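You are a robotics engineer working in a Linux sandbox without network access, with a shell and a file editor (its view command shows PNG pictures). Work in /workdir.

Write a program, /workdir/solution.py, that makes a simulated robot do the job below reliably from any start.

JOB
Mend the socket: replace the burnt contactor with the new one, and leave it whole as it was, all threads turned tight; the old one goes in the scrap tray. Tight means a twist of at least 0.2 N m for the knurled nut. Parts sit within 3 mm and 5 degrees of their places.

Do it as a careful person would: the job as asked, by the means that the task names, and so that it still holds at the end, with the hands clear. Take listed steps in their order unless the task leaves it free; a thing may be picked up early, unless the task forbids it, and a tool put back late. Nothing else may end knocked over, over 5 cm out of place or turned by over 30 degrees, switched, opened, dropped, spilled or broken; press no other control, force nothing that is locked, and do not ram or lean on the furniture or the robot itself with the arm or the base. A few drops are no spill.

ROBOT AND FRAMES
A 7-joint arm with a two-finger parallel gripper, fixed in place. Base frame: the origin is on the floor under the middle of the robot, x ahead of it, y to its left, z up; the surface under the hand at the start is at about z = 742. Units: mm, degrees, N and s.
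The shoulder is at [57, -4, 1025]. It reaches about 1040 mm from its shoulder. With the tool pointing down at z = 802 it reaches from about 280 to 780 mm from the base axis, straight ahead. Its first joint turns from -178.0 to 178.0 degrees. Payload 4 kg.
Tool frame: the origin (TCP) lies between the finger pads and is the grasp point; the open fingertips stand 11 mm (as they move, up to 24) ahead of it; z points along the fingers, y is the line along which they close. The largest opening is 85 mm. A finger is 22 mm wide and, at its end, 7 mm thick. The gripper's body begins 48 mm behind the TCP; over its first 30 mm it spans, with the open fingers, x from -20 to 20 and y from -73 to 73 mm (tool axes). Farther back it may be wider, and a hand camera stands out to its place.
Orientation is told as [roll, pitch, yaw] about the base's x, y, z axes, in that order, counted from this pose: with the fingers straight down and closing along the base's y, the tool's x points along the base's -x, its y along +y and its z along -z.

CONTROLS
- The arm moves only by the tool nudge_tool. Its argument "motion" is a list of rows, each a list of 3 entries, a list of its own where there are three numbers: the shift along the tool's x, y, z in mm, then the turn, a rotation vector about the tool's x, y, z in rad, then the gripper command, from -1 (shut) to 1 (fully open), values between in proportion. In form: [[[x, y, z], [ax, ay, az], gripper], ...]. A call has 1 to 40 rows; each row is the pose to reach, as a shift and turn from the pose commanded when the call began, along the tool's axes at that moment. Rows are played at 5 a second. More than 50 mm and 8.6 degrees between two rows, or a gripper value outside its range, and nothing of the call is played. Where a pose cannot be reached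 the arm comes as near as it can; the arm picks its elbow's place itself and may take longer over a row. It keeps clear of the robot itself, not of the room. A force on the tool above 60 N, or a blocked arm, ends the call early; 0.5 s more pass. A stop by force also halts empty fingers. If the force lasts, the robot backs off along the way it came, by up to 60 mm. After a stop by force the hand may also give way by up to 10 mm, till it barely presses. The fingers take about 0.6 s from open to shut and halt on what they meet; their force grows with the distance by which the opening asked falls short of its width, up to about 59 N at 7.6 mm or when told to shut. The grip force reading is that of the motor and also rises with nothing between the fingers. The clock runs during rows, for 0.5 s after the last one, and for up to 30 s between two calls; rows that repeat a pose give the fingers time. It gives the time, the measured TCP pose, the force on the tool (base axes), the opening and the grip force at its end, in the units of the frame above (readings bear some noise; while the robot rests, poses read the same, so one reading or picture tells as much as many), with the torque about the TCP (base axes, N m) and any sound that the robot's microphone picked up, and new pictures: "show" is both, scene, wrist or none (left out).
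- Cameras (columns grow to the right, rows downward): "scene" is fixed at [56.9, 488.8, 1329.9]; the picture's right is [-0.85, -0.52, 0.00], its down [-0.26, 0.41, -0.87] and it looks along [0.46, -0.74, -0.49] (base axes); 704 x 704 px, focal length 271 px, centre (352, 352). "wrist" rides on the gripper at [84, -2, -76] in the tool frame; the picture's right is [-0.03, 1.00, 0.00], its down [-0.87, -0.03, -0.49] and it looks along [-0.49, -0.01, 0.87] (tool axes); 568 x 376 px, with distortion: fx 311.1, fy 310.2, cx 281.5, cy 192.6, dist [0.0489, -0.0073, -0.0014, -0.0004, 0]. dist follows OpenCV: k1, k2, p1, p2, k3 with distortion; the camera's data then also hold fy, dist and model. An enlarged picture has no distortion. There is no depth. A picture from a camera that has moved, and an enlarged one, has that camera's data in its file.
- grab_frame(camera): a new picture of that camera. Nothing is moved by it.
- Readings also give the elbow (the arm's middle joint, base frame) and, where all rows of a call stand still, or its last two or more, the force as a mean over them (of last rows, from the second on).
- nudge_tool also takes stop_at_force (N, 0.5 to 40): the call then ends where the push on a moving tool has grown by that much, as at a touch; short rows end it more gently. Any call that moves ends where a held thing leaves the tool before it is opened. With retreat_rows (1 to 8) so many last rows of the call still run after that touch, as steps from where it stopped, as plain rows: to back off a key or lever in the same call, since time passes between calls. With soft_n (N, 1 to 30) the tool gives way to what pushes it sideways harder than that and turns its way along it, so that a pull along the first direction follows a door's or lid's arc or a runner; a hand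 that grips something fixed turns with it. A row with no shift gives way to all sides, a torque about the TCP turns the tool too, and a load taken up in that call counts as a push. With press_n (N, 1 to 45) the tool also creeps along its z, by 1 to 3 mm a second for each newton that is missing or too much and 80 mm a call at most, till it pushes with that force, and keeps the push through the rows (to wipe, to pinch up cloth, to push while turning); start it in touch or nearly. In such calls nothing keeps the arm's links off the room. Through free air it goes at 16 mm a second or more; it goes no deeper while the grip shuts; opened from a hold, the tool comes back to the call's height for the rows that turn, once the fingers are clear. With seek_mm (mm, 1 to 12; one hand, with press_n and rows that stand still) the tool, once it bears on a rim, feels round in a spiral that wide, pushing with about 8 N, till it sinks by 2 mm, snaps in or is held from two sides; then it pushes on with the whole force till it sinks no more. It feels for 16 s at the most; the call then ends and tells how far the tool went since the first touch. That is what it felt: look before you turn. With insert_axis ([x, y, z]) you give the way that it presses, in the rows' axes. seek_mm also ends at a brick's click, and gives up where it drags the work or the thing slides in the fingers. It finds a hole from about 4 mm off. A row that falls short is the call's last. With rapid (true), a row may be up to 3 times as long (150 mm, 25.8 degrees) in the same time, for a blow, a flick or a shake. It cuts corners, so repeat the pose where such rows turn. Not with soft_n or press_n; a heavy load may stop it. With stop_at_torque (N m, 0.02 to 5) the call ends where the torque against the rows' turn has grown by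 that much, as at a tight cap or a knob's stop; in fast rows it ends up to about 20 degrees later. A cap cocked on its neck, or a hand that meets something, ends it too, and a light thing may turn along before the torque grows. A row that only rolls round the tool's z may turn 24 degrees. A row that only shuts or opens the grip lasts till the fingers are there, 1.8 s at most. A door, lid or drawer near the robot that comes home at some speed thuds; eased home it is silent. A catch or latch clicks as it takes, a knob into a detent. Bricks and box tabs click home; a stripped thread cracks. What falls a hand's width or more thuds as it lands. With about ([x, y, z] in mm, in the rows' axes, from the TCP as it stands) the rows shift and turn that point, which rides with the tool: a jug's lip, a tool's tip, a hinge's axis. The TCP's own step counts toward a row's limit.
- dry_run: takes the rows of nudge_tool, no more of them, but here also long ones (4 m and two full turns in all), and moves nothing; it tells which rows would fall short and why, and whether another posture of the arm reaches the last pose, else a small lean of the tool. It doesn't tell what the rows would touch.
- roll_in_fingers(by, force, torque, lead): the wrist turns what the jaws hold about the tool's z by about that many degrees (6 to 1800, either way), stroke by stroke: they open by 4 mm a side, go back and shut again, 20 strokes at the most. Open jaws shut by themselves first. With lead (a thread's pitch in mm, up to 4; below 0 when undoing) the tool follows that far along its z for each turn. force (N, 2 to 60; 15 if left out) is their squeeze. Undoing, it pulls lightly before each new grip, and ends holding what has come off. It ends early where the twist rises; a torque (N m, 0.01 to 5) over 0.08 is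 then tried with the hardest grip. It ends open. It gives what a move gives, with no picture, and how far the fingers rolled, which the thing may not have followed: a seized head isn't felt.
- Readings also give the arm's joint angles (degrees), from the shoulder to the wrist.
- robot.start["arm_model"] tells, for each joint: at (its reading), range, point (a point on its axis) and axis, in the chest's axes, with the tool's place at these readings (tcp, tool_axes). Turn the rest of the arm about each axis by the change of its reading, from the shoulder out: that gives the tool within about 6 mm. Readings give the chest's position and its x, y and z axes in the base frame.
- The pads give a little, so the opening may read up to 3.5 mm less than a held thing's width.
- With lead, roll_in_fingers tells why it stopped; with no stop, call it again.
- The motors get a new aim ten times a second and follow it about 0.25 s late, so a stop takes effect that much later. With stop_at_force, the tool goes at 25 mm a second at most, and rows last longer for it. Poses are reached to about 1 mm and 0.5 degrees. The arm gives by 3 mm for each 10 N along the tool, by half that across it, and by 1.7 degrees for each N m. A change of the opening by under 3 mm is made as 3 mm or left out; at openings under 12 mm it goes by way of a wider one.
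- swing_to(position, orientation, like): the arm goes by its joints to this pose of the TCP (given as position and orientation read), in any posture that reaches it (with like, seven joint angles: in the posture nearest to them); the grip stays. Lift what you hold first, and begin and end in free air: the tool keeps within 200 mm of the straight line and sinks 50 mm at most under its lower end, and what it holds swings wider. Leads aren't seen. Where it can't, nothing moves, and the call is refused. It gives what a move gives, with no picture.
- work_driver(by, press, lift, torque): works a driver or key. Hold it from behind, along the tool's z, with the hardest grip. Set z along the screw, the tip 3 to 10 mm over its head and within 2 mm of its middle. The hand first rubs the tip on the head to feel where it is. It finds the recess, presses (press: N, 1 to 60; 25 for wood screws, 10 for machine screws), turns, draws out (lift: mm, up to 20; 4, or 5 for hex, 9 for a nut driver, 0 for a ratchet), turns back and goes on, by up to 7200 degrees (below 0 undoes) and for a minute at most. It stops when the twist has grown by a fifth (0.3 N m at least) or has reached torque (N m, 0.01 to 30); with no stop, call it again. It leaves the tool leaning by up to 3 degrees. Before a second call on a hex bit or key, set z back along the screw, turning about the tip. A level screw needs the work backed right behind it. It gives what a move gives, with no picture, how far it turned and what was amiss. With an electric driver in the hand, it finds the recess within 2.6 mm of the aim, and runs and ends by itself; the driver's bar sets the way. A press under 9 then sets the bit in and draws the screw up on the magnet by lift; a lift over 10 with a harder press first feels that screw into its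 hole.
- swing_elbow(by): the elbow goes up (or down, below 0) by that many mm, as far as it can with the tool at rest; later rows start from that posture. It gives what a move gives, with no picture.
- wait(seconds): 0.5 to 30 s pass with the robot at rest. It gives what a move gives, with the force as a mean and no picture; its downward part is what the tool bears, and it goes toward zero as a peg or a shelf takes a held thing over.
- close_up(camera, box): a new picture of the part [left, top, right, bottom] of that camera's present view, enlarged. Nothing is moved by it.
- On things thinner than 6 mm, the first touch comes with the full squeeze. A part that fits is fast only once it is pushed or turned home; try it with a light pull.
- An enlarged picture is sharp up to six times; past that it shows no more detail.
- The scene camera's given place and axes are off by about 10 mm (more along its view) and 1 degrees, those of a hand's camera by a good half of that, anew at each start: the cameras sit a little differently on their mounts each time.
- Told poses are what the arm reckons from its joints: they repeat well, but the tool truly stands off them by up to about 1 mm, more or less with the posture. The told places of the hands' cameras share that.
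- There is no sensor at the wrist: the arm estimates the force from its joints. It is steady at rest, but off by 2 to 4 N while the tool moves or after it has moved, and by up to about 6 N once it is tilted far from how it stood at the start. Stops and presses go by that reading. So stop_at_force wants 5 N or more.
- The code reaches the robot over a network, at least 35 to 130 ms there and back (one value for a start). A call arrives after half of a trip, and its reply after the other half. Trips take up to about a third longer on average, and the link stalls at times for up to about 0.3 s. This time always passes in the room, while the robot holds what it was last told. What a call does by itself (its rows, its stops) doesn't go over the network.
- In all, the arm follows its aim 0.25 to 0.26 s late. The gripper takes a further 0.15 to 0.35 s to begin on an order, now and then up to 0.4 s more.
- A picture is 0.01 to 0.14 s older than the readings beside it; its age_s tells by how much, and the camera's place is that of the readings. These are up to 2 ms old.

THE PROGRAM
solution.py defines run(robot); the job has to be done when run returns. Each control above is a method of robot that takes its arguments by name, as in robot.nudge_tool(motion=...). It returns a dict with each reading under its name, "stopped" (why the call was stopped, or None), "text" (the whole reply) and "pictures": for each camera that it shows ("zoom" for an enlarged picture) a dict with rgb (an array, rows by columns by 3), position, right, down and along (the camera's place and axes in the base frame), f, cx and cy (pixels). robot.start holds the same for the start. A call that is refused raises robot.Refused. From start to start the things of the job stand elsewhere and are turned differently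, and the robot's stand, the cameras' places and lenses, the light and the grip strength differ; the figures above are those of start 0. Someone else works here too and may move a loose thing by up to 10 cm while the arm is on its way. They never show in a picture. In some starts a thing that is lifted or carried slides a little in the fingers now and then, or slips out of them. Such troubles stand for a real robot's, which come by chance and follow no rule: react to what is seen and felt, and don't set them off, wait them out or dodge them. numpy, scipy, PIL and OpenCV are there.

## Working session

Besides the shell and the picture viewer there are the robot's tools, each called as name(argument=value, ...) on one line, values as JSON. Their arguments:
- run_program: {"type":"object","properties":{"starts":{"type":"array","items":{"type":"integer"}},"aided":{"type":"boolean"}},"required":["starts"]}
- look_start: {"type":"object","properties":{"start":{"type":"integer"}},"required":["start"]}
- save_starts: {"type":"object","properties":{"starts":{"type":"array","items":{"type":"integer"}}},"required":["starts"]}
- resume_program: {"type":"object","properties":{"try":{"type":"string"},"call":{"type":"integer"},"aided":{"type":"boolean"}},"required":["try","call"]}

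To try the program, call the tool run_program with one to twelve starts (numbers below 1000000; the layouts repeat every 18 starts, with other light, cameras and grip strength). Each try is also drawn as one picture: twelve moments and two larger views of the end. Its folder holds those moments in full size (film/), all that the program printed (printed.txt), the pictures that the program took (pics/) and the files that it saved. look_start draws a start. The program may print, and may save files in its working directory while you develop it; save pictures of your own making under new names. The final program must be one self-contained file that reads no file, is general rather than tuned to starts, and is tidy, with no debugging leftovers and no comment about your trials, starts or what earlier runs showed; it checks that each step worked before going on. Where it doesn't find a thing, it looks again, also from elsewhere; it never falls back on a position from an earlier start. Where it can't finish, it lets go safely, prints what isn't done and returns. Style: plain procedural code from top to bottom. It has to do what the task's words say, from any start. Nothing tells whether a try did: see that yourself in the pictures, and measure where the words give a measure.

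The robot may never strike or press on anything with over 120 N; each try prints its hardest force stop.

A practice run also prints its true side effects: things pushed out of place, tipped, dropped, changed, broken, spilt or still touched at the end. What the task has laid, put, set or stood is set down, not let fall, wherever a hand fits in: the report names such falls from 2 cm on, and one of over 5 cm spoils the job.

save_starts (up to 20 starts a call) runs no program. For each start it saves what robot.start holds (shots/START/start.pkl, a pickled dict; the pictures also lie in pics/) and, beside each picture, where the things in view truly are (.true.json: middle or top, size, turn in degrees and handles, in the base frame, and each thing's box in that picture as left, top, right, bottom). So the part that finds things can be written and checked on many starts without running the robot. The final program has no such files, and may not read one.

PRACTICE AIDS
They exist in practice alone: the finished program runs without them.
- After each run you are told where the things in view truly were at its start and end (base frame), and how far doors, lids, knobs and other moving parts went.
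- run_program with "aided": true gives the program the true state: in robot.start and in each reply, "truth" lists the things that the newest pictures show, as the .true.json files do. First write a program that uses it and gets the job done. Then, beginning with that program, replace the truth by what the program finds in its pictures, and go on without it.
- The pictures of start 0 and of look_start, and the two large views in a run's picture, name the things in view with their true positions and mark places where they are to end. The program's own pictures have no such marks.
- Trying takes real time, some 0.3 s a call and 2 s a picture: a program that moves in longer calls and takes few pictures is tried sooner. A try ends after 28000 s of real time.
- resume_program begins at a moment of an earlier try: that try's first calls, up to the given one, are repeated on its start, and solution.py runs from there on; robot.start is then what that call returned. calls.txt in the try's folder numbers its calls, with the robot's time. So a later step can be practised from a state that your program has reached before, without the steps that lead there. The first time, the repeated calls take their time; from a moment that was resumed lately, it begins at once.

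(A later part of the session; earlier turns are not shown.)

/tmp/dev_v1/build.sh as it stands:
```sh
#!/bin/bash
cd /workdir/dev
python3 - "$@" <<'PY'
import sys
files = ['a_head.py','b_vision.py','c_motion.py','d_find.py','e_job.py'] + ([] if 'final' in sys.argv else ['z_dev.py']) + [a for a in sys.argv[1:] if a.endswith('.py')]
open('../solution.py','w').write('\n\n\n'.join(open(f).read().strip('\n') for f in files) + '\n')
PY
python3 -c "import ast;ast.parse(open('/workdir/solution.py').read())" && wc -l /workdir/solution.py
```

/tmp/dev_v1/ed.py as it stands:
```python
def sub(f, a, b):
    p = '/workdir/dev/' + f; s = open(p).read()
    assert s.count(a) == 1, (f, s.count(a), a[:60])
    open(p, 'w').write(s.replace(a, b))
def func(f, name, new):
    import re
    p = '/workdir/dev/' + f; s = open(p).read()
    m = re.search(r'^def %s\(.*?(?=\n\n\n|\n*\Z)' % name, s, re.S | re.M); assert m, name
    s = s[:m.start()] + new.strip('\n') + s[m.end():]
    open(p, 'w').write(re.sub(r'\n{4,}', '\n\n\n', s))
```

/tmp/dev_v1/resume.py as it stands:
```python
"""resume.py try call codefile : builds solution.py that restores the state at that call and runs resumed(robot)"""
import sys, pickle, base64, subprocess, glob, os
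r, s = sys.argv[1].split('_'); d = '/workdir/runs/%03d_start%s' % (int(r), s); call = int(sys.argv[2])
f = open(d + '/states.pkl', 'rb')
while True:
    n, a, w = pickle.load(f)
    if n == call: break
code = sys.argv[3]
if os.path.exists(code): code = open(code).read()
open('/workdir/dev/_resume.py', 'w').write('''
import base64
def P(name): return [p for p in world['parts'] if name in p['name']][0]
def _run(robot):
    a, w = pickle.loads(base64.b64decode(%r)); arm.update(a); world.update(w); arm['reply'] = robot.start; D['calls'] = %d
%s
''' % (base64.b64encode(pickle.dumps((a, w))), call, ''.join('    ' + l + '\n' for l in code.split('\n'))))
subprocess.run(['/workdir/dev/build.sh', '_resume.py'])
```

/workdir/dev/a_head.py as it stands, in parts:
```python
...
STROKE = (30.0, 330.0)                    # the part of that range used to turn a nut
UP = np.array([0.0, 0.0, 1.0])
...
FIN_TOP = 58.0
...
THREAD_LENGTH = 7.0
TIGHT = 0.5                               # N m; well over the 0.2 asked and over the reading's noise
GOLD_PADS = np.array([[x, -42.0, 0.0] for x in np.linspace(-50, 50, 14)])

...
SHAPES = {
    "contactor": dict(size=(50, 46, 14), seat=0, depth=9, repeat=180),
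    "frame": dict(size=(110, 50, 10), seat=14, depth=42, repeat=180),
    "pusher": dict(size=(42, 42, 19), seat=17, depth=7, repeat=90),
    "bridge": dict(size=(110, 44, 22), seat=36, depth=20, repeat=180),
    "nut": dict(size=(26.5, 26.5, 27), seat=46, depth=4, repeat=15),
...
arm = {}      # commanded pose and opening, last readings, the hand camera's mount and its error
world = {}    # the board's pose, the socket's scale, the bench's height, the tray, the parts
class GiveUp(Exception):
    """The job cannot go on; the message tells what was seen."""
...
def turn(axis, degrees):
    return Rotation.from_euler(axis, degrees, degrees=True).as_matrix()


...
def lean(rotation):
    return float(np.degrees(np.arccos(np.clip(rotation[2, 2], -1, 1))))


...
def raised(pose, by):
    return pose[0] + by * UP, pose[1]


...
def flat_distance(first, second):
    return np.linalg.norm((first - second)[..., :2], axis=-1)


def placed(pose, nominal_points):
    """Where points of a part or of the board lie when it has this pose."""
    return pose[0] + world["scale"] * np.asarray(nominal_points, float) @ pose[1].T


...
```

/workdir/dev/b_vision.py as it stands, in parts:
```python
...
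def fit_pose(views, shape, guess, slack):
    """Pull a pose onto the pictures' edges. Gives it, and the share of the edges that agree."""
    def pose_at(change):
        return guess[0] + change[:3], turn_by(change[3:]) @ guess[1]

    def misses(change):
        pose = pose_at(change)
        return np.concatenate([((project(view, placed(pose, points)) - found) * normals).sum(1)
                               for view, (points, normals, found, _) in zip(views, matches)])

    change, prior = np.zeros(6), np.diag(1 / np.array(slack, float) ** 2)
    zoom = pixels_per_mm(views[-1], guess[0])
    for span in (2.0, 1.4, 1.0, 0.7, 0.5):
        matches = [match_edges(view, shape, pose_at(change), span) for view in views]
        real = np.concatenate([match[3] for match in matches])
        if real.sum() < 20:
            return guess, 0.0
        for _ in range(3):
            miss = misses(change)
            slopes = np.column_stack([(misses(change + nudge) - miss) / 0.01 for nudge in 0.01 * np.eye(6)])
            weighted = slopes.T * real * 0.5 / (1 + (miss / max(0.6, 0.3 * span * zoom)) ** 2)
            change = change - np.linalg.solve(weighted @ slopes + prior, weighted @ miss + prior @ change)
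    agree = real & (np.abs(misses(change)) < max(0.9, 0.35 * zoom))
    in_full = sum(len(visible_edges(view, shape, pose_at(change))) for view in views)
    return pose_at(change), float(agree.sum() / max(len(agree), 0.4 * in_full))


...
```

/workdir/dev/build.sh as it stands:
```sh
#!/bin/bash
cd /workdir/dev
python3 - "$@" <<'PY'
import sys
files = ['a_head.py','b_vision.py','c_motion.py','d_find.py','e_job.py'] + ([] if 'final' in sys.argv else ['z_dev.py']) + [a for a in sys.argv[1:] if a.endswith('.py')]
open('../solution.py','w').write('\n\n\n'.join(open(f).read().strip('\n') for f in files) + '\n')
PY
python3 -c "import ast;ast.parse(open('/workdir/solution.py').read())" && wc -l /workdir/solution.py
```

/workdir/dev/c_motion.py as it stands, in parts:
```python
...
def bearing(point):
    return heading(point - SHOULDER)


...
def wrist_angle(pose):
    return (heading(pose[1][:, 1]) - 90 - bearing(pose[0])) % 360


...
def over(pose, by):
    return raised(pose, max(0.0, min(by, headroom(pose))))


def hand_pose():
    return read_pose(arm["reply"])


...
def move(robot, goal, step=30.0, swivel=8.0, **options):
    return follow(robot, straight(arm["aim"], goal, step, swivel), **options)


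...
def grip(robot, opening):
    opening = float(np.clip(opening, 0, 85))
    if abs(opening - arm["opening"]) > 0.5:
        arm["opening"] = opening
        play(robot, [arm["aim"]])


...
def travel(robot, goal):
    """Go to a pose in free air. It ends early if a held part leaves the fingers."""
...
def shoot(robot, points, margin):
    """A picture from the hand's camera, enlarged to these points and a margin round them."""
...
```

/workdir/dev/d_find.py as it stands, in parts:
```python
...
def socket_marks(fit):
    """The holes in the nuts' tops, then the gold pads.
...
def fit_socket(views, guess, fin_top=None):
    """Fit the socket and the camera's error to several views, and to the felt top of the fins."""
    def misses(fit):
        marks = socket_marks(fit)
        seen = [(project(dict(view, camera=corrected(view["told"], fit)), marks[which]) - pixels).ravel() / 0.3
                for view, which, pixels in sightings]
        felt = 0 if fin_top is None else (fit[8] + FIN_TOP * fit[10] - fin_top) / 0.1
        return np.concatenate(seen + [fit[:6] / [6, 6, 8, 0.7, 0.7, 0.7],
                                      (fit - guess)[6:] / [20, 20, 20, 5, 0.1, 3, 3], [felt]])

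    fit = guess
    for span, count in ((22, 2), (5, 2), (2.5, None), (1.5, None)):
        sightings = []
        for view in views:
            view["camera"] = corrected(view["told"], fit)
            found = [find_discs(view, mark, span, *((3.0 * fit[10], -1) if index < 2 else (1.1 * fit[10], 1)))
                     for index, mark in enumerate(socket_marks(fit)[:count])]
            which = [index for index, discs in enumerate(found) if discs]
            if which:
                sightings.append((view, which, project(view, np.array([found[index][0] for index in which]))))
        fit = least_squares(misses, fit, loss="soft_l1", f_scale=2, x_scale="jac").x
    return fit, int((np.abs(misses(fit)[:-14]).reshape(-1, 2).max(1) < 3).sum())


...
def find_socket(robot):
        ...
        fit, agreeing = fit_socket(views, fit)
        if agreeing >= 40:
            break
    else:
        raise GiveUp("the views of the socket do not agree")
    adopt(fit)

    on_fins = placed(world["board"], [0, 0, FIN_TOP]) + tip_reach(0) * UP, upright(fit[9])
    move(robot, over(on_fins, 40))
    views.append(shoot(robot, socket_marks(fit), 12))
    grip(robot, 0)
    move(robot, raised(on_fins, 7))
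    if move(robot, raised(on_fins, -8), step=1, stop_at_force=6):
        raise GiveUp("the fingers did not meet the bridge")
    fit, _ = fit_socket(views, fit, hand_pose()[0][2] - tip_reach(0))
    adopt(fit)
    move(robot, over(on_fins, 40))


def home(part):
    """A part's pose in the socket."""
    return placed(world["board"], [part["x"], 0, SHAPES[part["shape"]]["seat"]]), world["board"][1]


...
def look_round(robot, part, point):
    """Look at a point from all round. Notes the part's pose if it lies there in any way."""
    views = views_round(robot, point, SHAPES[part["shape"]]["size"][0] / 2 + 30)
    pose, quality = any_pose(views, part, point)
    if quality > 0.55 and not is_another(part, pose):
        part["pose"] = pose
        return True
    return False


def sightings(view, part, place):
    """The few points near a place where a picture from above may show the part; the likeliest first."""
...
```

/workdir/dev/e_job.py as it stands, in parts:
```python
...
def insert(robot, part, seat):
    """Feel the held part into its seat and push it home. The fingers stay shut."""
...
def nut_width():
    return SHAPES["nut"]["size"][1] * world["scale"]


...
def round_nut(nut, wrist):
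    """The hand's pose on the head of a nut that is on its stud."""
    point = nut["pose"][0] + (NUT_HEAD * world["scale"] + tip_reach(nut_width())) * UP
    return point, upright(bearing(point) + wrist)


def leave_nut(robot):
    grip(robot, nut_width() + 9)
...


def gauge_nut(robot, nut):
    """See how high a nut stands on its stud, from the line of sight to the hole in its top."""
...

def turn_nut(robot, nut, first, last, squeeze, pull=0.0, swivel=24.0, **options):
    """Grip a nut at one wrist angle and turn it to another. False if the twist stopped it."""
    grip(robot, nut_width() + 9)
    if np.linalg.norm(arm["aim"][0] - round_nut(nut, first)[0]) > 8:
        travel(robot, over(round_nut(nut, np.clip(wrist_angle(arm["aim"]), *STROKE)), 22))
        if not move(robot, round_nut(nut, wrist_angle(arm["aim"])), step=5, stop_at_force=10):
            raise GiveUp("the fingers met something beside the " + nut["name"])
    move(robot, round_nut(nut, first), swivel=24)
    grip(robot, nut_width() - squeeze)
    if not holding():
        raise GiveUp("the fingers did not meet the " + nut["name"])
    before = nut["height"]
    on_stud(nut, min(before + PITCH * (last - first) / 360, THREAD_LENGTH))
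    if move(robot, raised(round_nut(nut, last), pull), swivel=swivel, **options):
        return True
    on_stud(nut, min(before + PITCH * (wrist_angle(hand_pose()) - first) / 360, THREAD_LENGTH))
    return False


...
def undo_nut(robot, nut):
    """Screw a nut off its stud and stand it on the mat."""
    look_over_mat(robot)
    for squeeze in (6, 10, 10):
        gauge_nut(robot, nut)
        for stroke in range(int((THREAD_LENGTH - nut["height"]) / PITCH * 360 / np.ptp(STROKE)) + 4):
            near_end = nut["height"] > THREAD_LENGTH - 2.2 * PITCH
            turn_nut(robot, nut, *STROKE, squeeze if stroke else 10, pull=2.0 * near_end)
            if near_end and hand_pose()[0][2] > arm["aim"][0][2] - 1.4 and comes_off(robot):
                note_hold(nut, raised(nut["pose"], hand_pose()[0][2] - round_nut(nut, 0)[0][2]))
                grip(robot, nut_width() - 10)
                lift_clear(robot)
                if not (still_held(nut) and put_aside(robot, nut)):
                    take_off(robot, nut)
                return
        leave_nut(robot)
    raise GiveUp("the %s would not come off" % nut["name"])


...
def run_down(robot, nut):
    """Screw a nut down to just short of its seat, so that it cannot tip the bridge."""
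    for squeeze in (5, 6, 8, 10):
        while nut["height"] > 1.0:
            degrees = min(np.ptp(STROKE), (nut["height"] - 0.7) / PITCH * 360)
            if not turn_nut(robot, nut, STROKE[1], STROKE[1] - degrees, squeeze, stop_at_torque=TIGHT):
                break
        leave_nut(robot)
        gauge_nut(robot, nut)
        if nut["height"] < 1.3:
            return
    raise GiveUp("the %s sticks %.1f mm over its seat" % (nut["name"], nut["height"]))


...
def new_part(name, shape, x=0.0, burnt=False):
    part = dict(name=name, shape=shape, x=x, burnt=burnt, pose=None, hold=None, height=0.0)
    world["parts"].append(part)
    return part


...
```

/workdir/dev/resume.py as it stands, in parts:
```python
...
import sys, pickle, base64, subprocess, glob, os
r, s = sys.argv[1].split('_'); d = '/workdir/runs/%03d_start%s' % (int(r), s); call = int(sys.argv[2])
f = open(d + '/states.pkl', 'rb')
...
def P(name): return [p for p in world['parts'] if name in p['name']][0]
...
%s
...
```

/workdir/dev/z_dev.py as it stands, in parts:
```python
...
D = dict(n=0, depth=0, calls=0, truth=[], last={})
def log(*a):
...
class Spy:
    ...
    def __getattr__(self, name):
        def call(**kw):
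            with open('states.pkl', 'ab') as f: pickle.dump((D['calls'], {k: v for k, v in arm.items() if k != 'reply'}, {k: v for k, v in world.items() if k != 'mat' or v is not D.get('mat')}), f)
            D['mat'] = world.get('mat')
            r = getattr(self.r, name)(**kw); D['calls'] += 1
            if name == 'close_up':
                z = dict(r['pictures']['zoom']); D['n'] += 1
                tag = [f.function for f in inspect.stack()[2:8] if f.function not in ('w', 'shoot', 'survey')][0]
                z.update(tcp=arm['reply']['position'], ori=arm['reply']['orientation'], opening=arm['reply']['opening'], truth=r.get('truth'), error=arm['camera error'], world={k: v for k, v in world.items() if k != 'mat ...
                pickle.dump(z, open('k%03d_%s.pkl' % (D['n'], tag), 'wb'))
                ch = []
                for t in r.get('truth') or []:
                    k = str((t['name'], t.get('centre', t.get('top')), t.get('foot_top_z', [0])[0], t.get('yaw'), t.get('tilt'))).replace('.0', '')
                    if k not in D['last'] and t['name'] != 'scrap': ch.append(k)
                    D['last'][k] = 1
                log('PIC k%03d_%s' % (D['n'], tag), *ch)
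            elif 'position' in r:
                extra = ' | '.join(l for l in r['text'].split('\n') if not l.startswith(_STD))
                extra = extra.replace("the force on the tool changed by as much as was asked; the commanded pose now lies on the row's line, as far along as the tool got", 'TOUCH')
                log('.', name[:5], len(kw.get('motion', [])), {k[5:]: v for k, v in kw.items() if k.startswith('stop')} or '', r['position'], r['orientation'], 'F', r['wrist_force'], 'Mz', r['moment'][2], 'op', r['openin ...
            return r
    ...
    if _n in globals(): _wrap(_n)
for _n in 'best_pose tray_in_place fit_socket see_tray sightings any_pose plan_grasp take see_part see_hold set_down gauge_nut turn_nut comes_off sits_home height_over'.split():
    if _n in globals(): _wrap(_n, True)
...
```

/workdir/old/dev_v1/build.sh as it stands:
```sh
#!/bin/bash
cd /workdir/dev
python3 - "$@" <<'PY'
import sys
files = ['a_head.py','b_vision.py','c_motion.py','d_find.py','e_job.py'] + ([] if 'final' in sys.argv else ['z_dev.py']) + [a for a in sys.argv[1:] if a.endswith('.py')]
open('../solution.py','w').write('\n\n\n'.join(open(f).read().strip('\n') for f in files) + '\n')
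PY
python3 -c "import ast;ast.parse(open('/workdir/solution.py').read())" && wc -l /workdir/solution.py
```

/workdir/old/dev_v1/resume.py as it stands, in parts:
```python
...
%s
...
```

```bash
cd /workdir; dev/L 12_0 0 60 | cut -c1-200 | head -32; dev/L 10_0 0 45 'fit_socket|TOUCH' | cut -c1-200
```

```text
0.0 #0 > find_socket
0.0 #1 . swing 0 [552.4,87.2,1091.8] [0.2,30.1,-169.8] F [1.8,0.5,1.1] Mz 0.11 op 85.3 0.0 J3,7 [-29,-5]
8.4 #2 . nudge 1 [552.4,87.1,1091.7] [0.2,30.1,-169.8] F [1.6,0.5,1.1] Mz 0.1 op 85.3 0.1 J3,7 [-29,-5]
9.2 #3 PIC k001_find_socket ('contactor',[503,-26,755],748,178,0) ('guide frame',[603,170,786],780,-95,0) ('pusher block',[603,170,794],784,-95,0) ('finned bridge',[603,170,816],804,-95,0) ('knurled n
9.2 #4 . nudge 6 [542.1,151.5,1024.5] [-0.1,0.0,-162.4] F [0.2,0.3,0.5] Mz 0.06 op 85.3 0.0 J3,7 [-30,-11]
11.1 #5 . nudge 1 [542.1,151.8,1006.8] [-0.1,0.0,-162.4] F [0.7,0.5,2.5] Mz -0.01 op 85.3 0.1 J3,7 [-30,-12]
11.8 #6 PIC k002_find_socket
11.8 #7 . nudge 17 [609.4,173.0,946.2] [0.2,0.1,77.4] F [-0.8,-0.4,1.8] Mz 0.1 op 85.3 0.0 J3,7 [0,-119]
15.8 #8 . nudge 1 [608.4,172.1,941.7] [0.2,0.1,77.5] F [0.3,0.6,1.4] Mz 0.05 op 85.3 0.0 J3,7 [0,-119]
16.6 #9 PIC k003_find_socket
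16.6 #10 . nudge 13 [609.1,172.8,942.5] [0.0,-0.1,167.6] F [0.5,-1.1,1.0] Mz -0.11 op 85.3 0.1 J3,7 [-21,-39]
19.9 #11 . nudge 1 [609.2,172.4,942.2] [0.0,-0.1,167.4] F [0.4,-0.6,0.8] Mz -0.08 op 85.3 0.2 J3,7 [-21,-39]
20.6 #12 PIC k004_find_socket
20.6 #13 . nudge 13 [609.0,172.5,942.1] [0.1,0.1,-102.5] F [0.6,0.6,1.1] Mz 0.11 op 85.3 0.0 J3,7 [-42,40]
23.9 #14 . nudge 1 [609.0,172.5,942.0] [0.1,0.1,-102.7] F [0.4,0.6,1.3] Mz 0.11 op 85.3 0.0 J3,7 [-42,40]
24.6 #15 PIC k005_find_socket
24.6 #16 . nudge 13 [608.9,172.6,942.1] [0.3,0.0,-12.5] F [0.8,-0.2,0.7] Mz 0.14 op 85.3 0.1 J3,7 [-61,122]
27.9 #17 . nudge 1 [608.9,172.7,942.1] [0.2,-0.1,-12.7] F [0.8,-0.3,0.9] Mz 0.14 op 85.3 0.1 J3,7 [-61,122]
28.7 #18 PIC k006_find_socket
28.7 #18 < fit_socket ([0.7 10.3 -10.6 0 0.1 -0.4 603.5 170. 775.9 -95. 1.1 0.1 1.5],66)
28.7 #19 . nudge 11 [603.2,170.2,901.8] [0.0,-0.2,-95.0] F [-0.2,0.2,1.4] Mz 0.13 op 85.3 0.1 J3,7 [-42,45]
31.8 #20 PIC k007_find_socket
31.8 #21 . nudge 1 [603.6,170.0,901.9] [0.0,-0.2,-95.0] F [0.0,0.2,1.4] Mz 0.17 op 0.0 46.7 J3,7 [-42,45]
33.5 #22 . nudge 2 [603.6,170.8,868.8] [0.0,-0.2,-95.0] F [-0.3,-0.7,1.6] Mz 0.04 op 0.0 46.5 J3,7 [-41,44]
34.4 #23 . nudge 15 {'at_force': 6} [603.7,169.8,853.7] [0.0,-0.2,-95.0] F [0.7,0.1,2.3] Mz 0.08 op 0.0 47.0 J3,7 [-41,43]
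38.0 #23 > withdraw
38.0 #24 . nudge 4 [603.5,170.5,972.3] [0.0,-0.1,-95.0] F [0.2,0.9,0.6] Mz -0.04 op 0.0 46.9 J3,7 [-43,48]
39.5 #24 < withdraw
39.5 #24 END
22.9 #12 < fit_socket ([0.9 -1.8 11.1 0 0. -0.2 603.3 170. 751.4 -95.2 1.1 -0.2 1.2],66)
28.7 #17 . nudge 15 {'at_force': 6} [604.3,170.3,851.1] [0.3,0.0,-95.4] F [0.3,-1.3,3.5] Mz 0.11 op 0.0 46.8 J3,7 [-40,43] stopped in row 6: TOUCH
30.4 #17 < fit_socket ([0.9 4.7 -0.8 0 0. -0.2 603.3 170. 765.1 -95.2 1.1 -0.3 1.1],82)
```

```bash
cd /workdir; for s in 1 4 8 14; do echo "== $s"; dev/L 12_$s 60 2000 'left the tool|sightings|any_pose|put_aside False|take False|insert False|see_hold False|see_part False|in_place False' | cut -c1-150; done; t=$(dev/L 12_1 0 2000 '> tighten' | cut -d' ' -f1); dev/L 12_1 $t 2000 'at_torque|gauge' | sed 's/J3.*\]//' | cut -c1-170
```

```text
== 1
64.8 #41 < any_pose (<[598.1 74.3 753.5] [0.1 0 31.5]>,0.97) pose=None cpu 3
== 4
64.7 #38 < any_pose (<[83.8 -430.8 748.1] [0.2 7.9 90.3]>,0.97) pose=None cpu 3
429.8 #228 < any_pose (<[83.9 -430.8 748.4] [0.2 8. 90.3]>,0.98) pose=<[83.8 -430.8 748.1] [0.2 7.9 90.3]> cpu 3
== 8
65.9 #41 < any_pose (<[392.7 334.8 740. ] [-0.1 0.1 41. ]>,0.99) pose=None cpu 3
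434.4 #209 . nudge 23 [412.9,556.2,801.0] [0.0,-0.2,-87.3] F [-0.2,-0.8,1.4] Mz 0.04 op 36.7 0.0 J3,7 [-53,12] stopped in row 23: the held thing left 
439.8 #209 < put_aside False pose=None
446.2 #214 < sightings ([421.4 548.1 745.2],[563.2 498.6 764.4],[559.5 599. 763.1]) pose=None cpu 5
467.7 #223 < any_pose (<[420.5 548.2 740.4] [0.1 0.1 93.9]>,0.98) pose=None cpu 4
== 14
64.5 #41 < any_pose (<[575.4 175.3 735. ] [1.3 5.8 104.5]>,0.67) pose=None cpu 3
189.1 #89 . nudge 5 {'at_force': 8} [447.0,372.8,784.4] [-0.2,-0.1,-89.5] F [0.2,0.3,1.2] Mz 0.21 op 16.8 0.7 J3,7 [-31,22] stopped in row 5: the held
190.7 #89 < put_aside False pose=None height=6.17
199.6 #97 < sightings ([447.7 371.8 746.2],[594.7 291. 768.1]) pose=None height=6.17 cpu 5
220.3 #106 < any_pose (<[447.1 372.1 731.9] [0.6 -0.1 0.2]>,0.68) pose=None height=6.17 cpu 6
524.6 #272 < any_pose (<[575.4 174.9 734.4] [1.5 5.9 104.6]>,0.77) pose=<[575.4 175.3 735. ] [1.3 5.8 104.5]> cpu 3
781.6 #425 PIC k063_gauge_nut ('knurled nut',[689,336,829],815,-144,0)
781.6 #425 < gauge_nut pose=<[688.4 336.1 815.7] [0. 0 -95.1]> height=0.79
789.0 #432 . nudge 21 {'at_torque': 0.5} [681.4,251.1,854.4] [0.1,0.2,-158.1] F [0.4,1.0,1.2] Mz -0.04 op 26.0 23.7 
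803.7 #440 . nudge 21 {'at_torque': 0.5} [689.2,336.3,854.0] [0.0,0.3,-152.0] F [3.1,2.5,1.3] Mz -0.05 op 26.5 24.5 
818.2 #448 . nudge 21 {'at_torque': 0.5} [681.6,251.2,853.8] [0.0,0.2,-157.9] F [2.9,3.3,1.1] Mz 0.04 op 26.5 24.7 
832.5 #456 . nudge 21 {'at_torque': 0.5} [688.4,335.9,853.8] [-0.1,-0.1,-151.5] F [-0.1,1.6,1.0] Mz 0.12 op 26.5 24.7 
849.1 #464 . nudge 21 {'at_torque': 0.5} [681.1,251.0,853.5] [0.0,0.1,-158.1] F [1.7,2.1,0.7] Mz 0.0 op 26.0 25.2 
863.5 #472 . nudge 21 {'at_torque': 0.5} [688.8,335.9,853.1] [-0.2,0.1,-151.6] F [-0.7,1.5,1.5] Mz 0.16 op 26.5 25.1 
880.1 #480 . nudge 21 {'at_torque': 0.5} [680.7,251.0,854.0] [-0.1,0.0,-158.0] F [0.4,0.4,2.5] Mz 0.22 op 26.0 24.0 
897.8 #488 . nudge 21 {'at_torque': 0.5} [688.6,335.6,853.2] [-0.1,0.0,-151.6] F [1.0,1.1,0.5] Mz 0.13 op 26.5 24.5 
911.7 #496 . nudge 21 {'at_torque': 0.5} [681.0,250.8,852.7] [0.0,0.0,-157.9] F [-0.3,1.2,0.4] Mz 0.27 op 26.0 24.5 
925.9 #504 . nudge 21 {'at_torque': 0.5} [688.8,335.6,852.8] [-0.1,0.1,-151.7] F [1.0,1.2,0.9] Mz 0.2 op 26.5 24.7 
942.0 #512 . nudge 21 {'at_torque': 0.5} [680.7,250.8,852.7] [-0.1,-0.1,-157.9] F [0.7,0.5,1.0] Mz 0.21 op 26.5 24.7 
957.6 #520 . nudge 21 {'at_torque': 0.5} [688.5,335.7,852.1] [-0.1,0.0,-151.6] F [0.2,0.6,1.2] Mz 0.26 op 26.5 25.0 
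972.7 #528 . nudge 21 {'at_torque': 0.5} [680.5,250.7,852.3] [-0.2,0.0,-157.4] F [0.5,0.5,0.3] Mz 0.22 op 26.5 36.7 
990.5 #536 . nudge 21 {'at_torque': 0.5} [688.5,335.7,852.4] [0.0,-0.1,-151.6] F [-1.2,-1.8,0.8] Mz 0.27 op 26.5 37.8 
1008.0 #544 . nudge 21 {'at_torque': 0.5} [680.9,251.2,852.3] [0.0,0.2,-87.0] F [-0.5,0.7,0.7] Mz -0.14 op 26.0 36.6  stopped in row 10: the torque grew by the amount ask
1020.8 #553 . nudge 21 {'at_torque': 0.5} [688.5,336.0,852.1] [0.0,0.0,-52.5] F [1.3,0.5,0.0] Mz -0.02 op 26.0 37.1  stopped in row 5: the torque grew by the amount asked
1029.2 #560 PIC k064_gauge_nut ('pusher block',[685,295,796],786,-95,0) ('knurled nut',[689,336,828],815,31,0) ('knurled nut',[681,251,828],815,-71,0)
1029.2 #560 < gauge_nut pose=<[688.4 336.1 815.3] [0. 0 -95.1]> height=0.46
1031.5 #563 PIC k065_gauge_nut
1031.5 #563 < gauge_nut pose=<[680.9 251. 814.8] [0. 0 -95.1]> height=-0.04
```

```bash
cd /workdir; for s in 4 8 14; do echo "== $s"; t=$(dev/L 12_$s 0 2000 '> run_down' | head -1 | cut -d' ' -f1); dev/L 12_$s $t 2000 'at_torque|< gauge' | sed -E 's/.*nudge ([0-9]+).*Mz ([-0-9.]+) op [0-9.]+ ([0-9.]+) J3,7 \[[-0-9,]+\]( stopped in row ([0-9]+))?.*/\1:\2@\3 S\5/; s/.*gauge.*height=/H/; s/ S$//' | tr '\n' '|'; echo; done; dev/L 12_1 960 1030 ' \. ' | cut -c1-140 | head -24; dev/L 12_4 0 10 PIC | cut -c1-90;  dev/L 12_14 0 12 PIC | cut -c1-90
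```

```text
== 4
H6.06|13:0.1@33.3|13:0.01@34.3|13:0.17@35.0|13:0.02@28.3|13:0.06@34.2|13:0.11@33.3|6:-0.12@29.1|H-0.55|13:0.01@34.2|13:0.04@34.1|13:0.09@34.4|13:0.14@33.8|13:0.01@34.4|9:0.14@34.1|H0.16|21:0.02@34.8|21:0.35@34.6|21:-0.62@35.4 S7|21:-0.13@34.3 S6|21:-0.15@34.3 S2|H0.10|H0.65|
== 8
H5.76|13:0.16@23.2|13:0.12@23.2|13:0.12@23.2|13:0.15@23.1|13:0.13@22.8|13:0.19@22.8|H0.53|13:0.14@22.9|13:0.13@23.0|13:0.14@22.8|13:0.21@22.6|13:0.29@23.2|H1.29|21:0.21@23.9|21:0.17@23.5|21:0.14@23.5|20:0.27@23.7|21:0.2@24.2|20:0.33@23.6|21:0.65@23.6|20:0.6@23.8|21:0.56@23.6|20:0.1@23.7 S17|21:0.6@23.2|20:0.28@23.9 S20|21:0.0@35.1 S7|20:-0.1@35.7 S3|H-0.96|H-0.59|
== 14
H5.38|13:0.23@33.5|13:0.13@30.3|13:0.09@36.1|13:0.19@30.5|13:0.12@30.2|8:0.07@36.3|H0.06|13:0.2@29.7|13:0.18@30.9|13:0.17@36.0|13:0.22@29.9|13:0.14@35.6|11:0.13@35.7|H0.06|21:0.14@36.5|21:0.12@36.9|21:0.51@36.1|21:-0.15@41.2 S11|21:-0.09@40.9 S2|H0.65|H0.50|
962.7 #521 . nudge 1 [688.5,335.7,852.2] [-0.1,0.0,-151.6] F [0.2,1.0,1.3] Mz 0.08 op 35.2 0.0 J3,7 [-52,-7]
963.7 #522 . nudge 1 [688.2,335.5,877.1] [-0.1,0.0,-151.6] F [1.2,0.6,0.0] Mz 0.05 op 35.2 0.0 J3,7 [-52,-5]
964.4 #523 . nudge 4 [681.3,251.3,876.1] [-0.2,0.1,-158.0] F [0.5,0.9,-0.3] Mz -0.06 op 35.2 0.1 J3,7 [-55,-18]
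965.9 #524 . nudge 1 [681.0,250.9,874.7] [-0.1,-0.1,-158.0] F [0.3,1.1,-0.2] Mz -0.01 op 35.2 0.0 J3,7 [-55,-17]
966.6 #525 . nudge 5 {'at_force': 10} [681.1,250.6,852.4] [-0.1,-0.1,-158.0] F [-0.3,1.1,1.1] Mz 0.0 op 35.2 0.0 J3,7 [-54,-18]
968.4 #526 . nudge 6 [680.8,251.0,851.7] [-0.1,0.0,-38.0] F [-0.2,0.5,0.3] Mz 0.08 op 35.2 0.0 J3,7 [-69,97]
971.1 #527 . nudge 1 [681.0,251.0,852.8] [-0.1,-0.1,-38.0] F [2.5,1.3,2.0] Mz 0.02 op 26.5 36.9 J3,7 [-69,97]
972.7 #528 . nudge 21 {'at_torque': 0.5} [680.5,250.7,852.3] [-0.2,0.0,-157.4] F [0.5,0.5,0.3] Mz 0.22 op 26.5 36.7 J3,7 [-56,-18]
979.0 #529 . nudge 1 [680.5,250.6,852.3] [-0.2,0.0,-157.9] F [0.4,0.7,0.4] Mz -0.04 op 34.8 0.1 J3,7 [-56,-19]
980.2 #530 . nudge 1 [680.8,250.8,876.9] [-0.2,0.1,-157.9] F [-0.1,1.3,0.4] Mz 0.21 op 34.8 0.0 J3,7 [-56,-18]
980.9 #531 . nudge 4 [689.2,335.6,876.4] [-0.1,0.0,-152.2] F [0.7,1.1,-0.1] Mz 0.2 op 34.8 0.0 J3,7 [-55,-6]
983.1 #532 . nudge 1 [687.9,336.9,874.5] [-0.1,0.1,-151.7] F [1.0,1.5,1.2] Mz 0.23 op 34.8 0.3 J3,7 [-55,-6]
984.6 #533 . nudge 5 {'at_force': 10} [687.9,336.3,851.7] [0.0,0.0,-151.7] F [0.3,0.3,0.2] Mz 0.14 op 34.8 0.0 J3,7 [-55,-8]
986.1 #534 . nudge 6 [688.5,336.8,852.6] [0.1,0.0,-31.7] F [-1.0,1.4,1.1] Mz 0.06 op 34.8 0.1 J3,7 [-60,111]
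989.1 #535 . nudge 1 [688.3,336.1,852.9] [0.2,0.0,-31.8] F [0.6,3.0,1.5] Mz 0.04 op 26.5 37.3 J3,7 [-60,110]
990.5 #536 . nudge 21 {'at_torque': 0.5} [688.5,335.7,852.4] [0.0,-0.1,-151.6] F [-1.2,-1.8,0.8] Mz 0.27 op 26.5 37.8 J3,7 [-58,-8]
998.4 #537 . nudge 1 [688.5,335.7,852.5] [0.0,-0.1,-151.7] F [0.5,-0.1,0.8] Mz 0.08 op 35.2 0.0 J3,7 [-58,-8]
999.6 #538 . nudge 1 [688.4,335.7,876.3] [-0.1,-0.1,-151.6] F [-0.1,0.7,0.1] Mz 0.02 op 34.8 0.1 J3,7 [-57,-5]
1000.3 #539 . nudge 4 [680.8,250.5,875.7] [0.0,0.1,-158.1] F [-0.8,1.1,1.1] Mz -0.08 op 35.2 0.1 J3,7 [-60,-19]
1001.9 #540 . nudge 1 [680.5,250.8,874.3] [0.1,0.0,-158.0] F [-0.6,1.7,0.9] Mz -0.08 op 35.2 0.1 J3,7 [-60,-19]
1002.6 #541 . nudge 5 {'at_force': 10} [680.7,251.0,851.5] [0.1,0.0,-158.1] F [0.5,0.3,1.4] Mz 0.0 op 34.8 0.1 J3,7 [-59,-20]
1004.2 #542 . nudge 6 [679.9,251.4,852.0] [0.1,-0.1,-37.8] F [0.7,0.0,0.8] Mz 0.0 op 34.8 0.0 J3,7 [-72,96]
1006.8 #543 . nudge 1 [680.9,250.8,852.4] [0.2,-0.2,-37.9] F [2.8,0.1,1.4] Mz -0.04 op 26.0 36.9 J3,7 [-72,96]
1008.0 #544 . nudge 21 {'at_torque': 0.5} [680.9,251.2,852.3] [0.0,0.2,-87.0] F [-0.5,0.7,0.7] Mz -0.14 op 26.0 36.6 J3,7 [-69,48] stopped i
7.8 #3 PIC k001_find_socket ('contactor',[83,-430,755],744,-90,8) ('guide frame',[275,-546
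7.7 #3 PIC k001_find_socket ('contactor',[575,176,742],731,104,6) ('guide frame',[636,329,
11.3 #6 PIC k002_find_socket
```

```bash
cd /workdir/dev; cat > /tmp/code.py <<'EOF'
nut = P('left')
def yaw():
    t = robot.r.grab_frame(camera='wrist')['truth']
    return [x['yaw'] for x in t if 'nut' in x['name'] and flat_distance(np.array(x['centre']), home(nut)[0]) < 10]
def show(tag): print(tag, 'w %.1f' % wrist_angle(hand_pose()), 'Mz', arm['reply']['moment'][2], 'g', arm['reply']['finger_force'], yaw(), 'STOP' if arm['reply']['stopped'] else '', 'CRACK' if 'crack' in arm['reply']['text'] else '', end=' | ')
grip(robot, 36); travel(robot, over(round_nut(nut, 280), 22)); move(robot, round_nut(nut, 280), step=5); show('open')
grip(robot, 0); show('shut')
for a in (1, 2, 3, 5, 8, 12, 20, 35, 50):
    move(robot, round_nut(nut, 280 + a)); show(a)
print()
for a in (35, 25, 18, 12, 8, 4, 0, -4, -8):
    move(robot, round_nut(nut, 280 + a)); show(a)
print()
for T in (0.4, 0.6, 0.8, 1.2, 2):
    move(robot, round_nut(nut, wrist_angle(arm['aim']) - 40), swivel=2, stop_at_torque=T); show(T)
EOF
python3 resume.py 12_1 563 /tmp/code.py
```

```text
1620 /workdir/solution.py
```

resume_program(try="012_start1", call=563, aided=true)

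```text
start 1: the program ran to its end; ended at 1082 s after 53 calls; force stops 0; side effects: wj socket nut0 is still touched; picture: runs/013_start1/film.png
truly, at the start (base frame, mm): contactor middle [598.0, 74.0, 761.0], turned 31.0 degrees; guide frame middle [685.0, 294.0, 788.0], turned -95.0 degrees; pusher block middle [685.0, 294.0, 796.0], turned -95.0 degrees; finned bridge middle [685.0, 294.0, 816.0], turned -95.0 degrees; knurled nut middle [689.0, 336.0, 828.0], turned -95.0 degrees; knurled nut middle [681.0, 251.0, 830.0], turned 67.0 degrees; burnt contactor middle [685.0, 294.0, 776.0], turned -95.0 degrees; scrap top [768.0, 46.0, 751.0], turned -100.0 degrees
truly, at the end (base frame, mm): contactor middle [685.0, 294.0, 776.0], turned 85.0 degrees; guide frame middle [685.0, 294.0, 788.0], turned -95.0 degrees; pusher block middle [685.0, 295.0, 796.0], turned -95.0 degrees; finned bridge middle [685.0, 293.0, 816.0], turned -95.0 degrees; knurled nut middle [689.0, 336.0, 828.0], turned 30.0 degrees; knurled nut middle [681.0, 251.0, 828.0], turned -71.0 degrees; burnt contactor middle [768.0, 46.0, 758.0], turned -11.0 degrees; scrap top [768.0, 46.0, 751.0], turned -100.0 degrees; leaflet middle [969.0, 195.0, 886.0], turned -91.0 degrees; scrap tray middle [768.0, 46.0, 762.0], turned -100.0 degrees
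open w 280.2 Mz 0.12 g 0.1 [31.0]   | shut w 280.1 Mz 0.05 g 41.5 [31.0]   | 1 w 280.7 Mz -0.05 g 41.7 [31.0]   | 2 w 281.5 Mz 0.04 g 41.8 [31.0]   | 3 w 282.6 Mz -0.09 g 41.7 [32.0]   | 5 w 284.6 Mz -0.13 g 41.8 [32.0]   | 8 w 287.4 Mz -0.26 g 41.8 [32.0]   | 12 w 291.3 Mz -0.26 g 42.0 [32.0]   | 20 w 299.5 Mz -0.24 g 41.5 [32.0]   | 35 w 314.5 Mz -0.38 g 41.6 [32.0]   | 50 w 329.5 Mz -0.23 g 41.7 [33.0]   | 
35 w 315.3 Mz 0.28 g 41.5 [32.0]   | 25 w 305.7 Mz 0.41 g 41.9 [32.0]   | 18 w 298.5 Mz 0.31 g 41.4 [32.0]   | 12 w 292.3 Mz 0.23 g 42.0 [32.0]   | 8 w 288.3 Mz 0.2 g 41.8 [32.0]   | 4 w 284.4 Mz 0.2 g 41.4 [32.0]   | 0 w 280.8 Mz 0.41 g 41.8 [32.0]   | -4 w 276.3 Mz 0.24 g 42.0 [32.0]   | -8 w 272.2 Mz 0.28 g 42.2 [32.0]   | 
0.4 w 232.8 Mz 0.34 g 41.9 [31.0]   | 0.6 w 192.5 Mz 0.44 g 41.9 [31.0]   | 0.8 w 152.2 Mz 0.18 g 42.0 [30.0]   | 1.2 w 112.2 Mz 0.38 g 41.2 [30.0]   | 2 w 72.4 Mz 0.38 g 41.9 [30.0]   |
```

```bash
cd /workdir/dev; cat > /tmp/tw.py <<'EOF'
import re, sys, numpy as np
for s in sys.argv[1:]:
    r, k = s.split('_'); L = [l for l in open('/workdir/runs/%03d_start%s/log.txt' % (int(r), k)) if ' . nudge' in l or '> tighten' in l]
    out = []
    for a, b in zip(L, L[1:]):
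        if 'tighten' in a: out.append('||')
        elif 'at_torque' in a and 'Mz' in b: out.append('%.2f%s' % (float(re.search(r'Mz (\S+)', a)[1]) - float(re.search(r'Mz (\S+)', b)[1]), 'S' * ('stopped' in a)))
    print(s, ' '.join(out))
EOF
python3 /tmp/tw.py 12_1 12_4 12_8 12_14
cat > /tmp/code.py <<'EOF'
nut = P('left')
def yaw():
    t = robot.r.grab_frame(camera='wrist')['truth']
    return [x['yaw'] for x in t if 'nut' in x['name'] and flat_distance(np.array(x['centre']), home(nut)[0]) < 10]
def show(tag): print(tag, 'w %.1f' % wrist_angle(hand_pose()), 'Mz', arm['reply']['moment'][2], yaw(), 'STOP' if arm['reply']['stopped'] else '', 'CRACK' if 'crack' in arm['reply']['text'] else '', end='| ')
grip(robot, 36); travel(robot, over(round_nut(nut, 300), 22)); move(robot, round_nut(nut, 300), step=5); show('open')
grip(robot, 0); show(arm['reply']['finger_force'])
for a in (-2, -4, -8, -16, -60, -160, -260):
    move(robot, round_nut(nut, 300 + a), swivel=24); show(a)
print()
for a in (-256, -250, -240, -200, -160, -120, -80, -100, -120, -140, -160, -180, -200):
    move(robot, round_nut(nut, 300 + a), swivel=24); show(a)
EOF
python3 resume.py 12_4 486 /tmp/code.py
```

```text
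12_1 -0.03 -0.02 -0.02 -0.02 -0.02 0.00 0.01 -0.01 0.04 -0.02 || -0.02 -0.01 0.01 0.08 0.07 0.14 0.04 0.13 0.15 0.10 0.16 0.18 0.26 0.19 -0.12S -0.17S
12_4 0.01 0.01 0.02 0.03 -0.04 0.02 -0.04 0.04 -0.01 0.01 0.03 0.03 0.03 || -0.02 0.18 -0.58S -0.25S -0.19S
12_8 -0.04 -0.03 -0.02 -0.02 0.04 -0.02 -0.03 -0.12 0.01 0.02 0.08 || -0.01 -0.01 -0.02 0.06 -0.01 0.05 0.40 0.30 0.34 -0.21S 0.33 0.02S -0.25S -0.29S
12_14 0.13 0.05 0.02 0.17 -0.04 -0.12 0.02 -0.09 -0.03 0.04 -0.04 -0.02 || 0.02 -0.04 0.33 -0.31S -0.17S
1617 /workdir/solution.py
```

resume_program(try="012_start4", call=486, aided=true)

```text
start 4: the program ran to its end; ended at 929 s after 47 calls; force stops 0; side effects: wj socket nut0 is still touched; picture: runs/014_start4/film.png
truly, at the start (base frame, mm): contactor middle [83.0, -430.0, 755.0], turned -90.0 degrees; guide frame middle [275.0, -546.0, 784.0], turned 178.0 degrees; pusher block middle [275.0, -546.0, 791.0], turned 178.0 degrees; finned bridge middle [275.0, -546.0, 811.0], turned 178.0 degrees; knurled nut middle [317.0, -547.0, 824.0], turned -124.0 degrees; knurled nut middle [234.0, -544.0, 825.0], turned 165.0 degrees; burnt contactor middle [275.0, -546.0, 773.0], turned 178.0 degrees; scrap top [7.0, -655.0, 748.0], turned 180.0 degrees
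truly, at the end (base frame, mm): contactor middle [275.0, -545.0, 773.0], turned -2.0 degrees; guide frame middle [276.0, -546.0, 784.0], turned 178.0 degrees; pusher block middle [276.0, -547.0, 791.0], turned 178.0 degrees; finned bridge middle [275.0, -546.0, 811.0], turned 178.0 degrees; knurled nut middle [317.0, -547.0, 823.0], turned 133.0 degrees; knurled nut middle [234.0, -544.0, 823.0], turned 131.0 degrees; burnt contactor middle [6.0, -657.0, 755.0], turned -79.0 degrees; scrap top [7.0, -655.0, 748.0], turned 180.0 degrees; leaflet middle [302.0, -827.0, 872.0], turned -178.0 degrees; scrap tray middle [7.0, -655.0, 759.0], turned 180.0 degrees
open w 300.0 Mz 0.18 [132.0]  | 58.5 w 300.0 Mz 0.19 [132.0]  | -2 w 298.9 Mz 0.96 [132.0]  | -4 w 297.0 Mz 0.69 [130.0]  | -8 w 293.4 Mz 0.87 [128.0]  | -16 w 285.7 Mz 0.85 [121.0]  | -60 w 241.8 Mz 1.18 [85.0]  | -160 w 141.9 Mz 1.1 [77.0]  | -260 w 41.7 Mz 1.13 [75.0]  | 
-256 w 41.9 Mz -1.0 [76.0]  | -250 w 47.7 Mz -1.34 [80.0]  | -240 w 57.8 Mz -1.26 [90.0]  | -200 w 99.3 Mz -0.66 [130.0]  | -160 w 140.0 Mz -0.05 [171.0]  | -120 w 179.9 Mz 0.05 [-149.0]  | -80 w 220.1 Mz 0.03 [-109.0]  | -100 w 200.1 Mz 0.03 [-129.0]  | -120 w 180.3 Mz 0.13 [-149.0]  | -140 w 160.2 Mz 0.17 [-169.0]  | -160 w 140.2 Mz 0.39 [171.0]  | -180 w 120.8 Mz 0.26 [152.0]  | -200 w 101.2 Mz 0.57 [133.0]  |
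```

```bash
cd /workdir/dev; python3 - <<'EOF'
import sys, re; sys.path.insert(0, '/workdir/dev')
from ed import *
sub('a_head.py', "TIGHT = 0.5                               # N m; well over the 0.2 asked and over the reading's noise\n",
 "TIGHT = 0.2                               # N m; the least twist that each nut has to bear\nFULL_TWIST = 0.55                         # N m; where turning stops, well over TIGHT and the noise\n")
f = 'd_find.py'
sub(f, '''        felt = 0 if fin_top is None else (fit[8] + FIN_TOP * fit[10] - fin_top) / 0.1
''', '''        height = arm["mount"][1][2] @ fit[:3] if fin_top is None else fit[8] + FIN_TOP * fit[10] - fin_top
''')
sub(f, "[felt]])", "[height / 0.1]])")
sub(f, '''    """Fit the socket and the camera's error to several views, and to the felt top of the fins."""''',
'''    """Fit the socket and the camera's error to several views. Gives the fit and how many marks agree.

    Pictures cannot tell the socket's height from the camera's; the felt top of the fins does.
    """''')
sub(f, '''    move(robot, over(on_fins, 40))
    views.append(shoot(robot, socket_marks(fit), 12))
    grip(robot, 0)
    move(robot, raised(on_fins, 7))
    if move(robot, raised(on_fins, -8), step=1, stop_at_force=6):
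        raise GiveUp("the fingers did not meet the bridge")
''', '''    move(robot, over(on_fins, 40))
    views.append(shoot(robot, socket_marks(fit), 12))
    grip(robot, 0)
    move(robot, raised(on_fins, -25), step=2.5, stop_at_force=6)
    move(robot, raised(arm["aim"], 3))
    if move(robot, raised(on_fins, -28), step=1, stop_at_force=6):
        raise GiveUp("the fingers did not meet the bridge")
''')
sub(f, '''        part["pose"] = pose
        return True
    return False


def sightings''', '''        if part["shape"] == "frame" and lean(pose[1]) > 90:      # it is the same on both faces
            pose = placed(pose, SHAPES["frame"]["size"][2] * UP), pose[1] @ turn("x", 180)
        part["pose"] = pose
        return True
    return False


def sightings''')
f = 'e_job.py'
sub(f, "def turn_nut(robot, nut, first, last, squeeze, pull=0.0", "def turn_nut(robot, nut, first, last, pull=0.0")
sub(f, '"""Grip a nut at one wrist angle and', '"""Grip a nut hard at one wrist angle and')
sub(f, "    grip(robot, nut_width() - squeeze)\n", "    grip(robot, 0)\n")
sub(f, "    for squeeze in (6, 10, 10):\n", "    for _ in range(3):\n")
sub(f, "        for stroke in range(int((THREAD", "        for _ in range(int((THREAD")
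sub(f, "*STROKE, squeeze if stroke else 10, pull", "*STROKE, pull")
sub(f, "                grip(robot, nut_width() - 10)\n", "")
sub(f, "    for squeeze in (5, 6, 8, 10):\n", "    for _ in range(4):\n")
sub(f, "degrees, squeeze, stop_at_torque=TIGHT)", "degrees, stop_at_torque=FULL_TWIST)")
func(f, 'tighten', '''
def twist_borne(robot, nut):
    """Turn a nut slowly for one stroke. Gives its twist, read as the change when the fingers open."""
    turned = turn_nut(robot, nut, 300, 180, swivel=6, stop_at_torque=FULL_TWIST)
    twist = arm["reply"]["moment"][2]
    grip(robot, nut_width() + 9)
    twist -= arm["reply"]["moment"][2]
    leave_nut(robot)
    return twist if turned else FULL_TWIST


def tighten(robot, nuts):
    """Bring the nuts down evenly, till each has twice borne the twist that makes it tight."""
    for _ in range(30):
        nut = min(nuts, key=lambda nut: (nut["proofs"], -nut["height"]))
        if nut["proofs"] == 2:
            break
        twist = twist_borne(robot, nut)
        nut["proofs"] = 0 if twist < TIGHT / 3 else nut["proofs"] + (twist >= TIGHT)
    else:
        raise GiveUp("the %s was not felt to bear %.1f N m" % (nut["name"], TIGHT))
    for nut in nuts:
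        gauge_nut(robot, nut)
        if abs(nut["height"]) > 2.5:
            raise GiveUp("the %s is tight %.1f mm off its seat" % (nut["name"], nut["height"]))
''')
sub(f, "hold=None, height=0.0)", "hold=None, height=0.0, proofs=0)")
sub('z_dev.py', "gauge_nut turn_nut", "gauge_nut twist_borne turn_nut")
sub('z_dev.py', "            r = getattr(self.r, name)(**kw); D['calls'] += 1", "            r = ('chaos' in globals() and chaos(self.r, name, kw)) or getattr(self.r, name)(**kw); D['calls'] += 1")
EOF
cat > chaos.py <<'EOF'
CH = dict(rate=0.010, toss=0.5)
def chaos(r, name, kw):
    if 'rng' not in CH: CH['rng'] = np.random.default_rng(int(r.start['pictures']['wrist']['rgb'].sum()))
    rng = CH['rng']; held = [p for p in world['parts'] if p['hold']]
    if name != 'nudge_tool' or not held or len(kw['motion']) < 4 or kw.get('stop_at_force', 8) != 8 or any(f.function == 'withdraw' for f in inspect.stack()) or inspect.stack()[3].function == 'start_nut': return
    rows = kw['motion']
    if rng.random() > CH['rate'] * len(rows): return
    k = int(rng.integers(2, len(rows))); g = rows[0][2]; wide = min(1, (arm['reply']['opening'] + 14) / 42.5 - 1)
    def go(m): D['calls'] += 1; return r.nudge_tool(motion=m)
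    toss = rng.random() < CH['toss'] and arm['aim'][1][2, 2] < -0.95 and len(rows) > 11
    if toss:
        go(rows[:max(k, len(rows) * 2 // 3)])
        v = np.radians(rng.uniform(35, 55)) * (hand_pose()[1].T @ turn('z', bearing(hand_pose()[0]) + rng.choice([0, 180])) @ [1, 0, 0])
        up = [0, 0, -50.0]
        go([[[0, 0, -25.0], [0, 0, 0], g]] + [[up, (v * min(i, 7) / 7).tolist(), g if i < 7 else 1] for i in range(11)] + [[up, (v * i / 7).tolist(), 1] for i in range(6, -1, -1)])
    else:
        go(rows[:k] + [[a, b, wide] for a, b, _ in (rows + [rows[-1]] * 3)[k:k + 3]])
    reply = dict(r.nudge_tool(motion=[[[0, 0, 0], [0, 0, 0], g]]))
    if reply['opening'] > arm['opening'] + 2.5:
        go([[[0, 0, 0], [0, 0, 0], wide]]); go([[[0, 0, -20], [0, 0, 0], wide], [[0, 0, -40], [0, 0, 0], wide]]); reply = dict(go([[[0, 0, 0], [0, 0, 0], g]]))
    reply['stopped'] = 'the held thing left the tool'; log('CHAOS', 'toss' if toss else 'drop', held[0]['name'])
    return reply
EOF
./build.sh chaos.py
```

```text
1636 /workdir/solution.py
```

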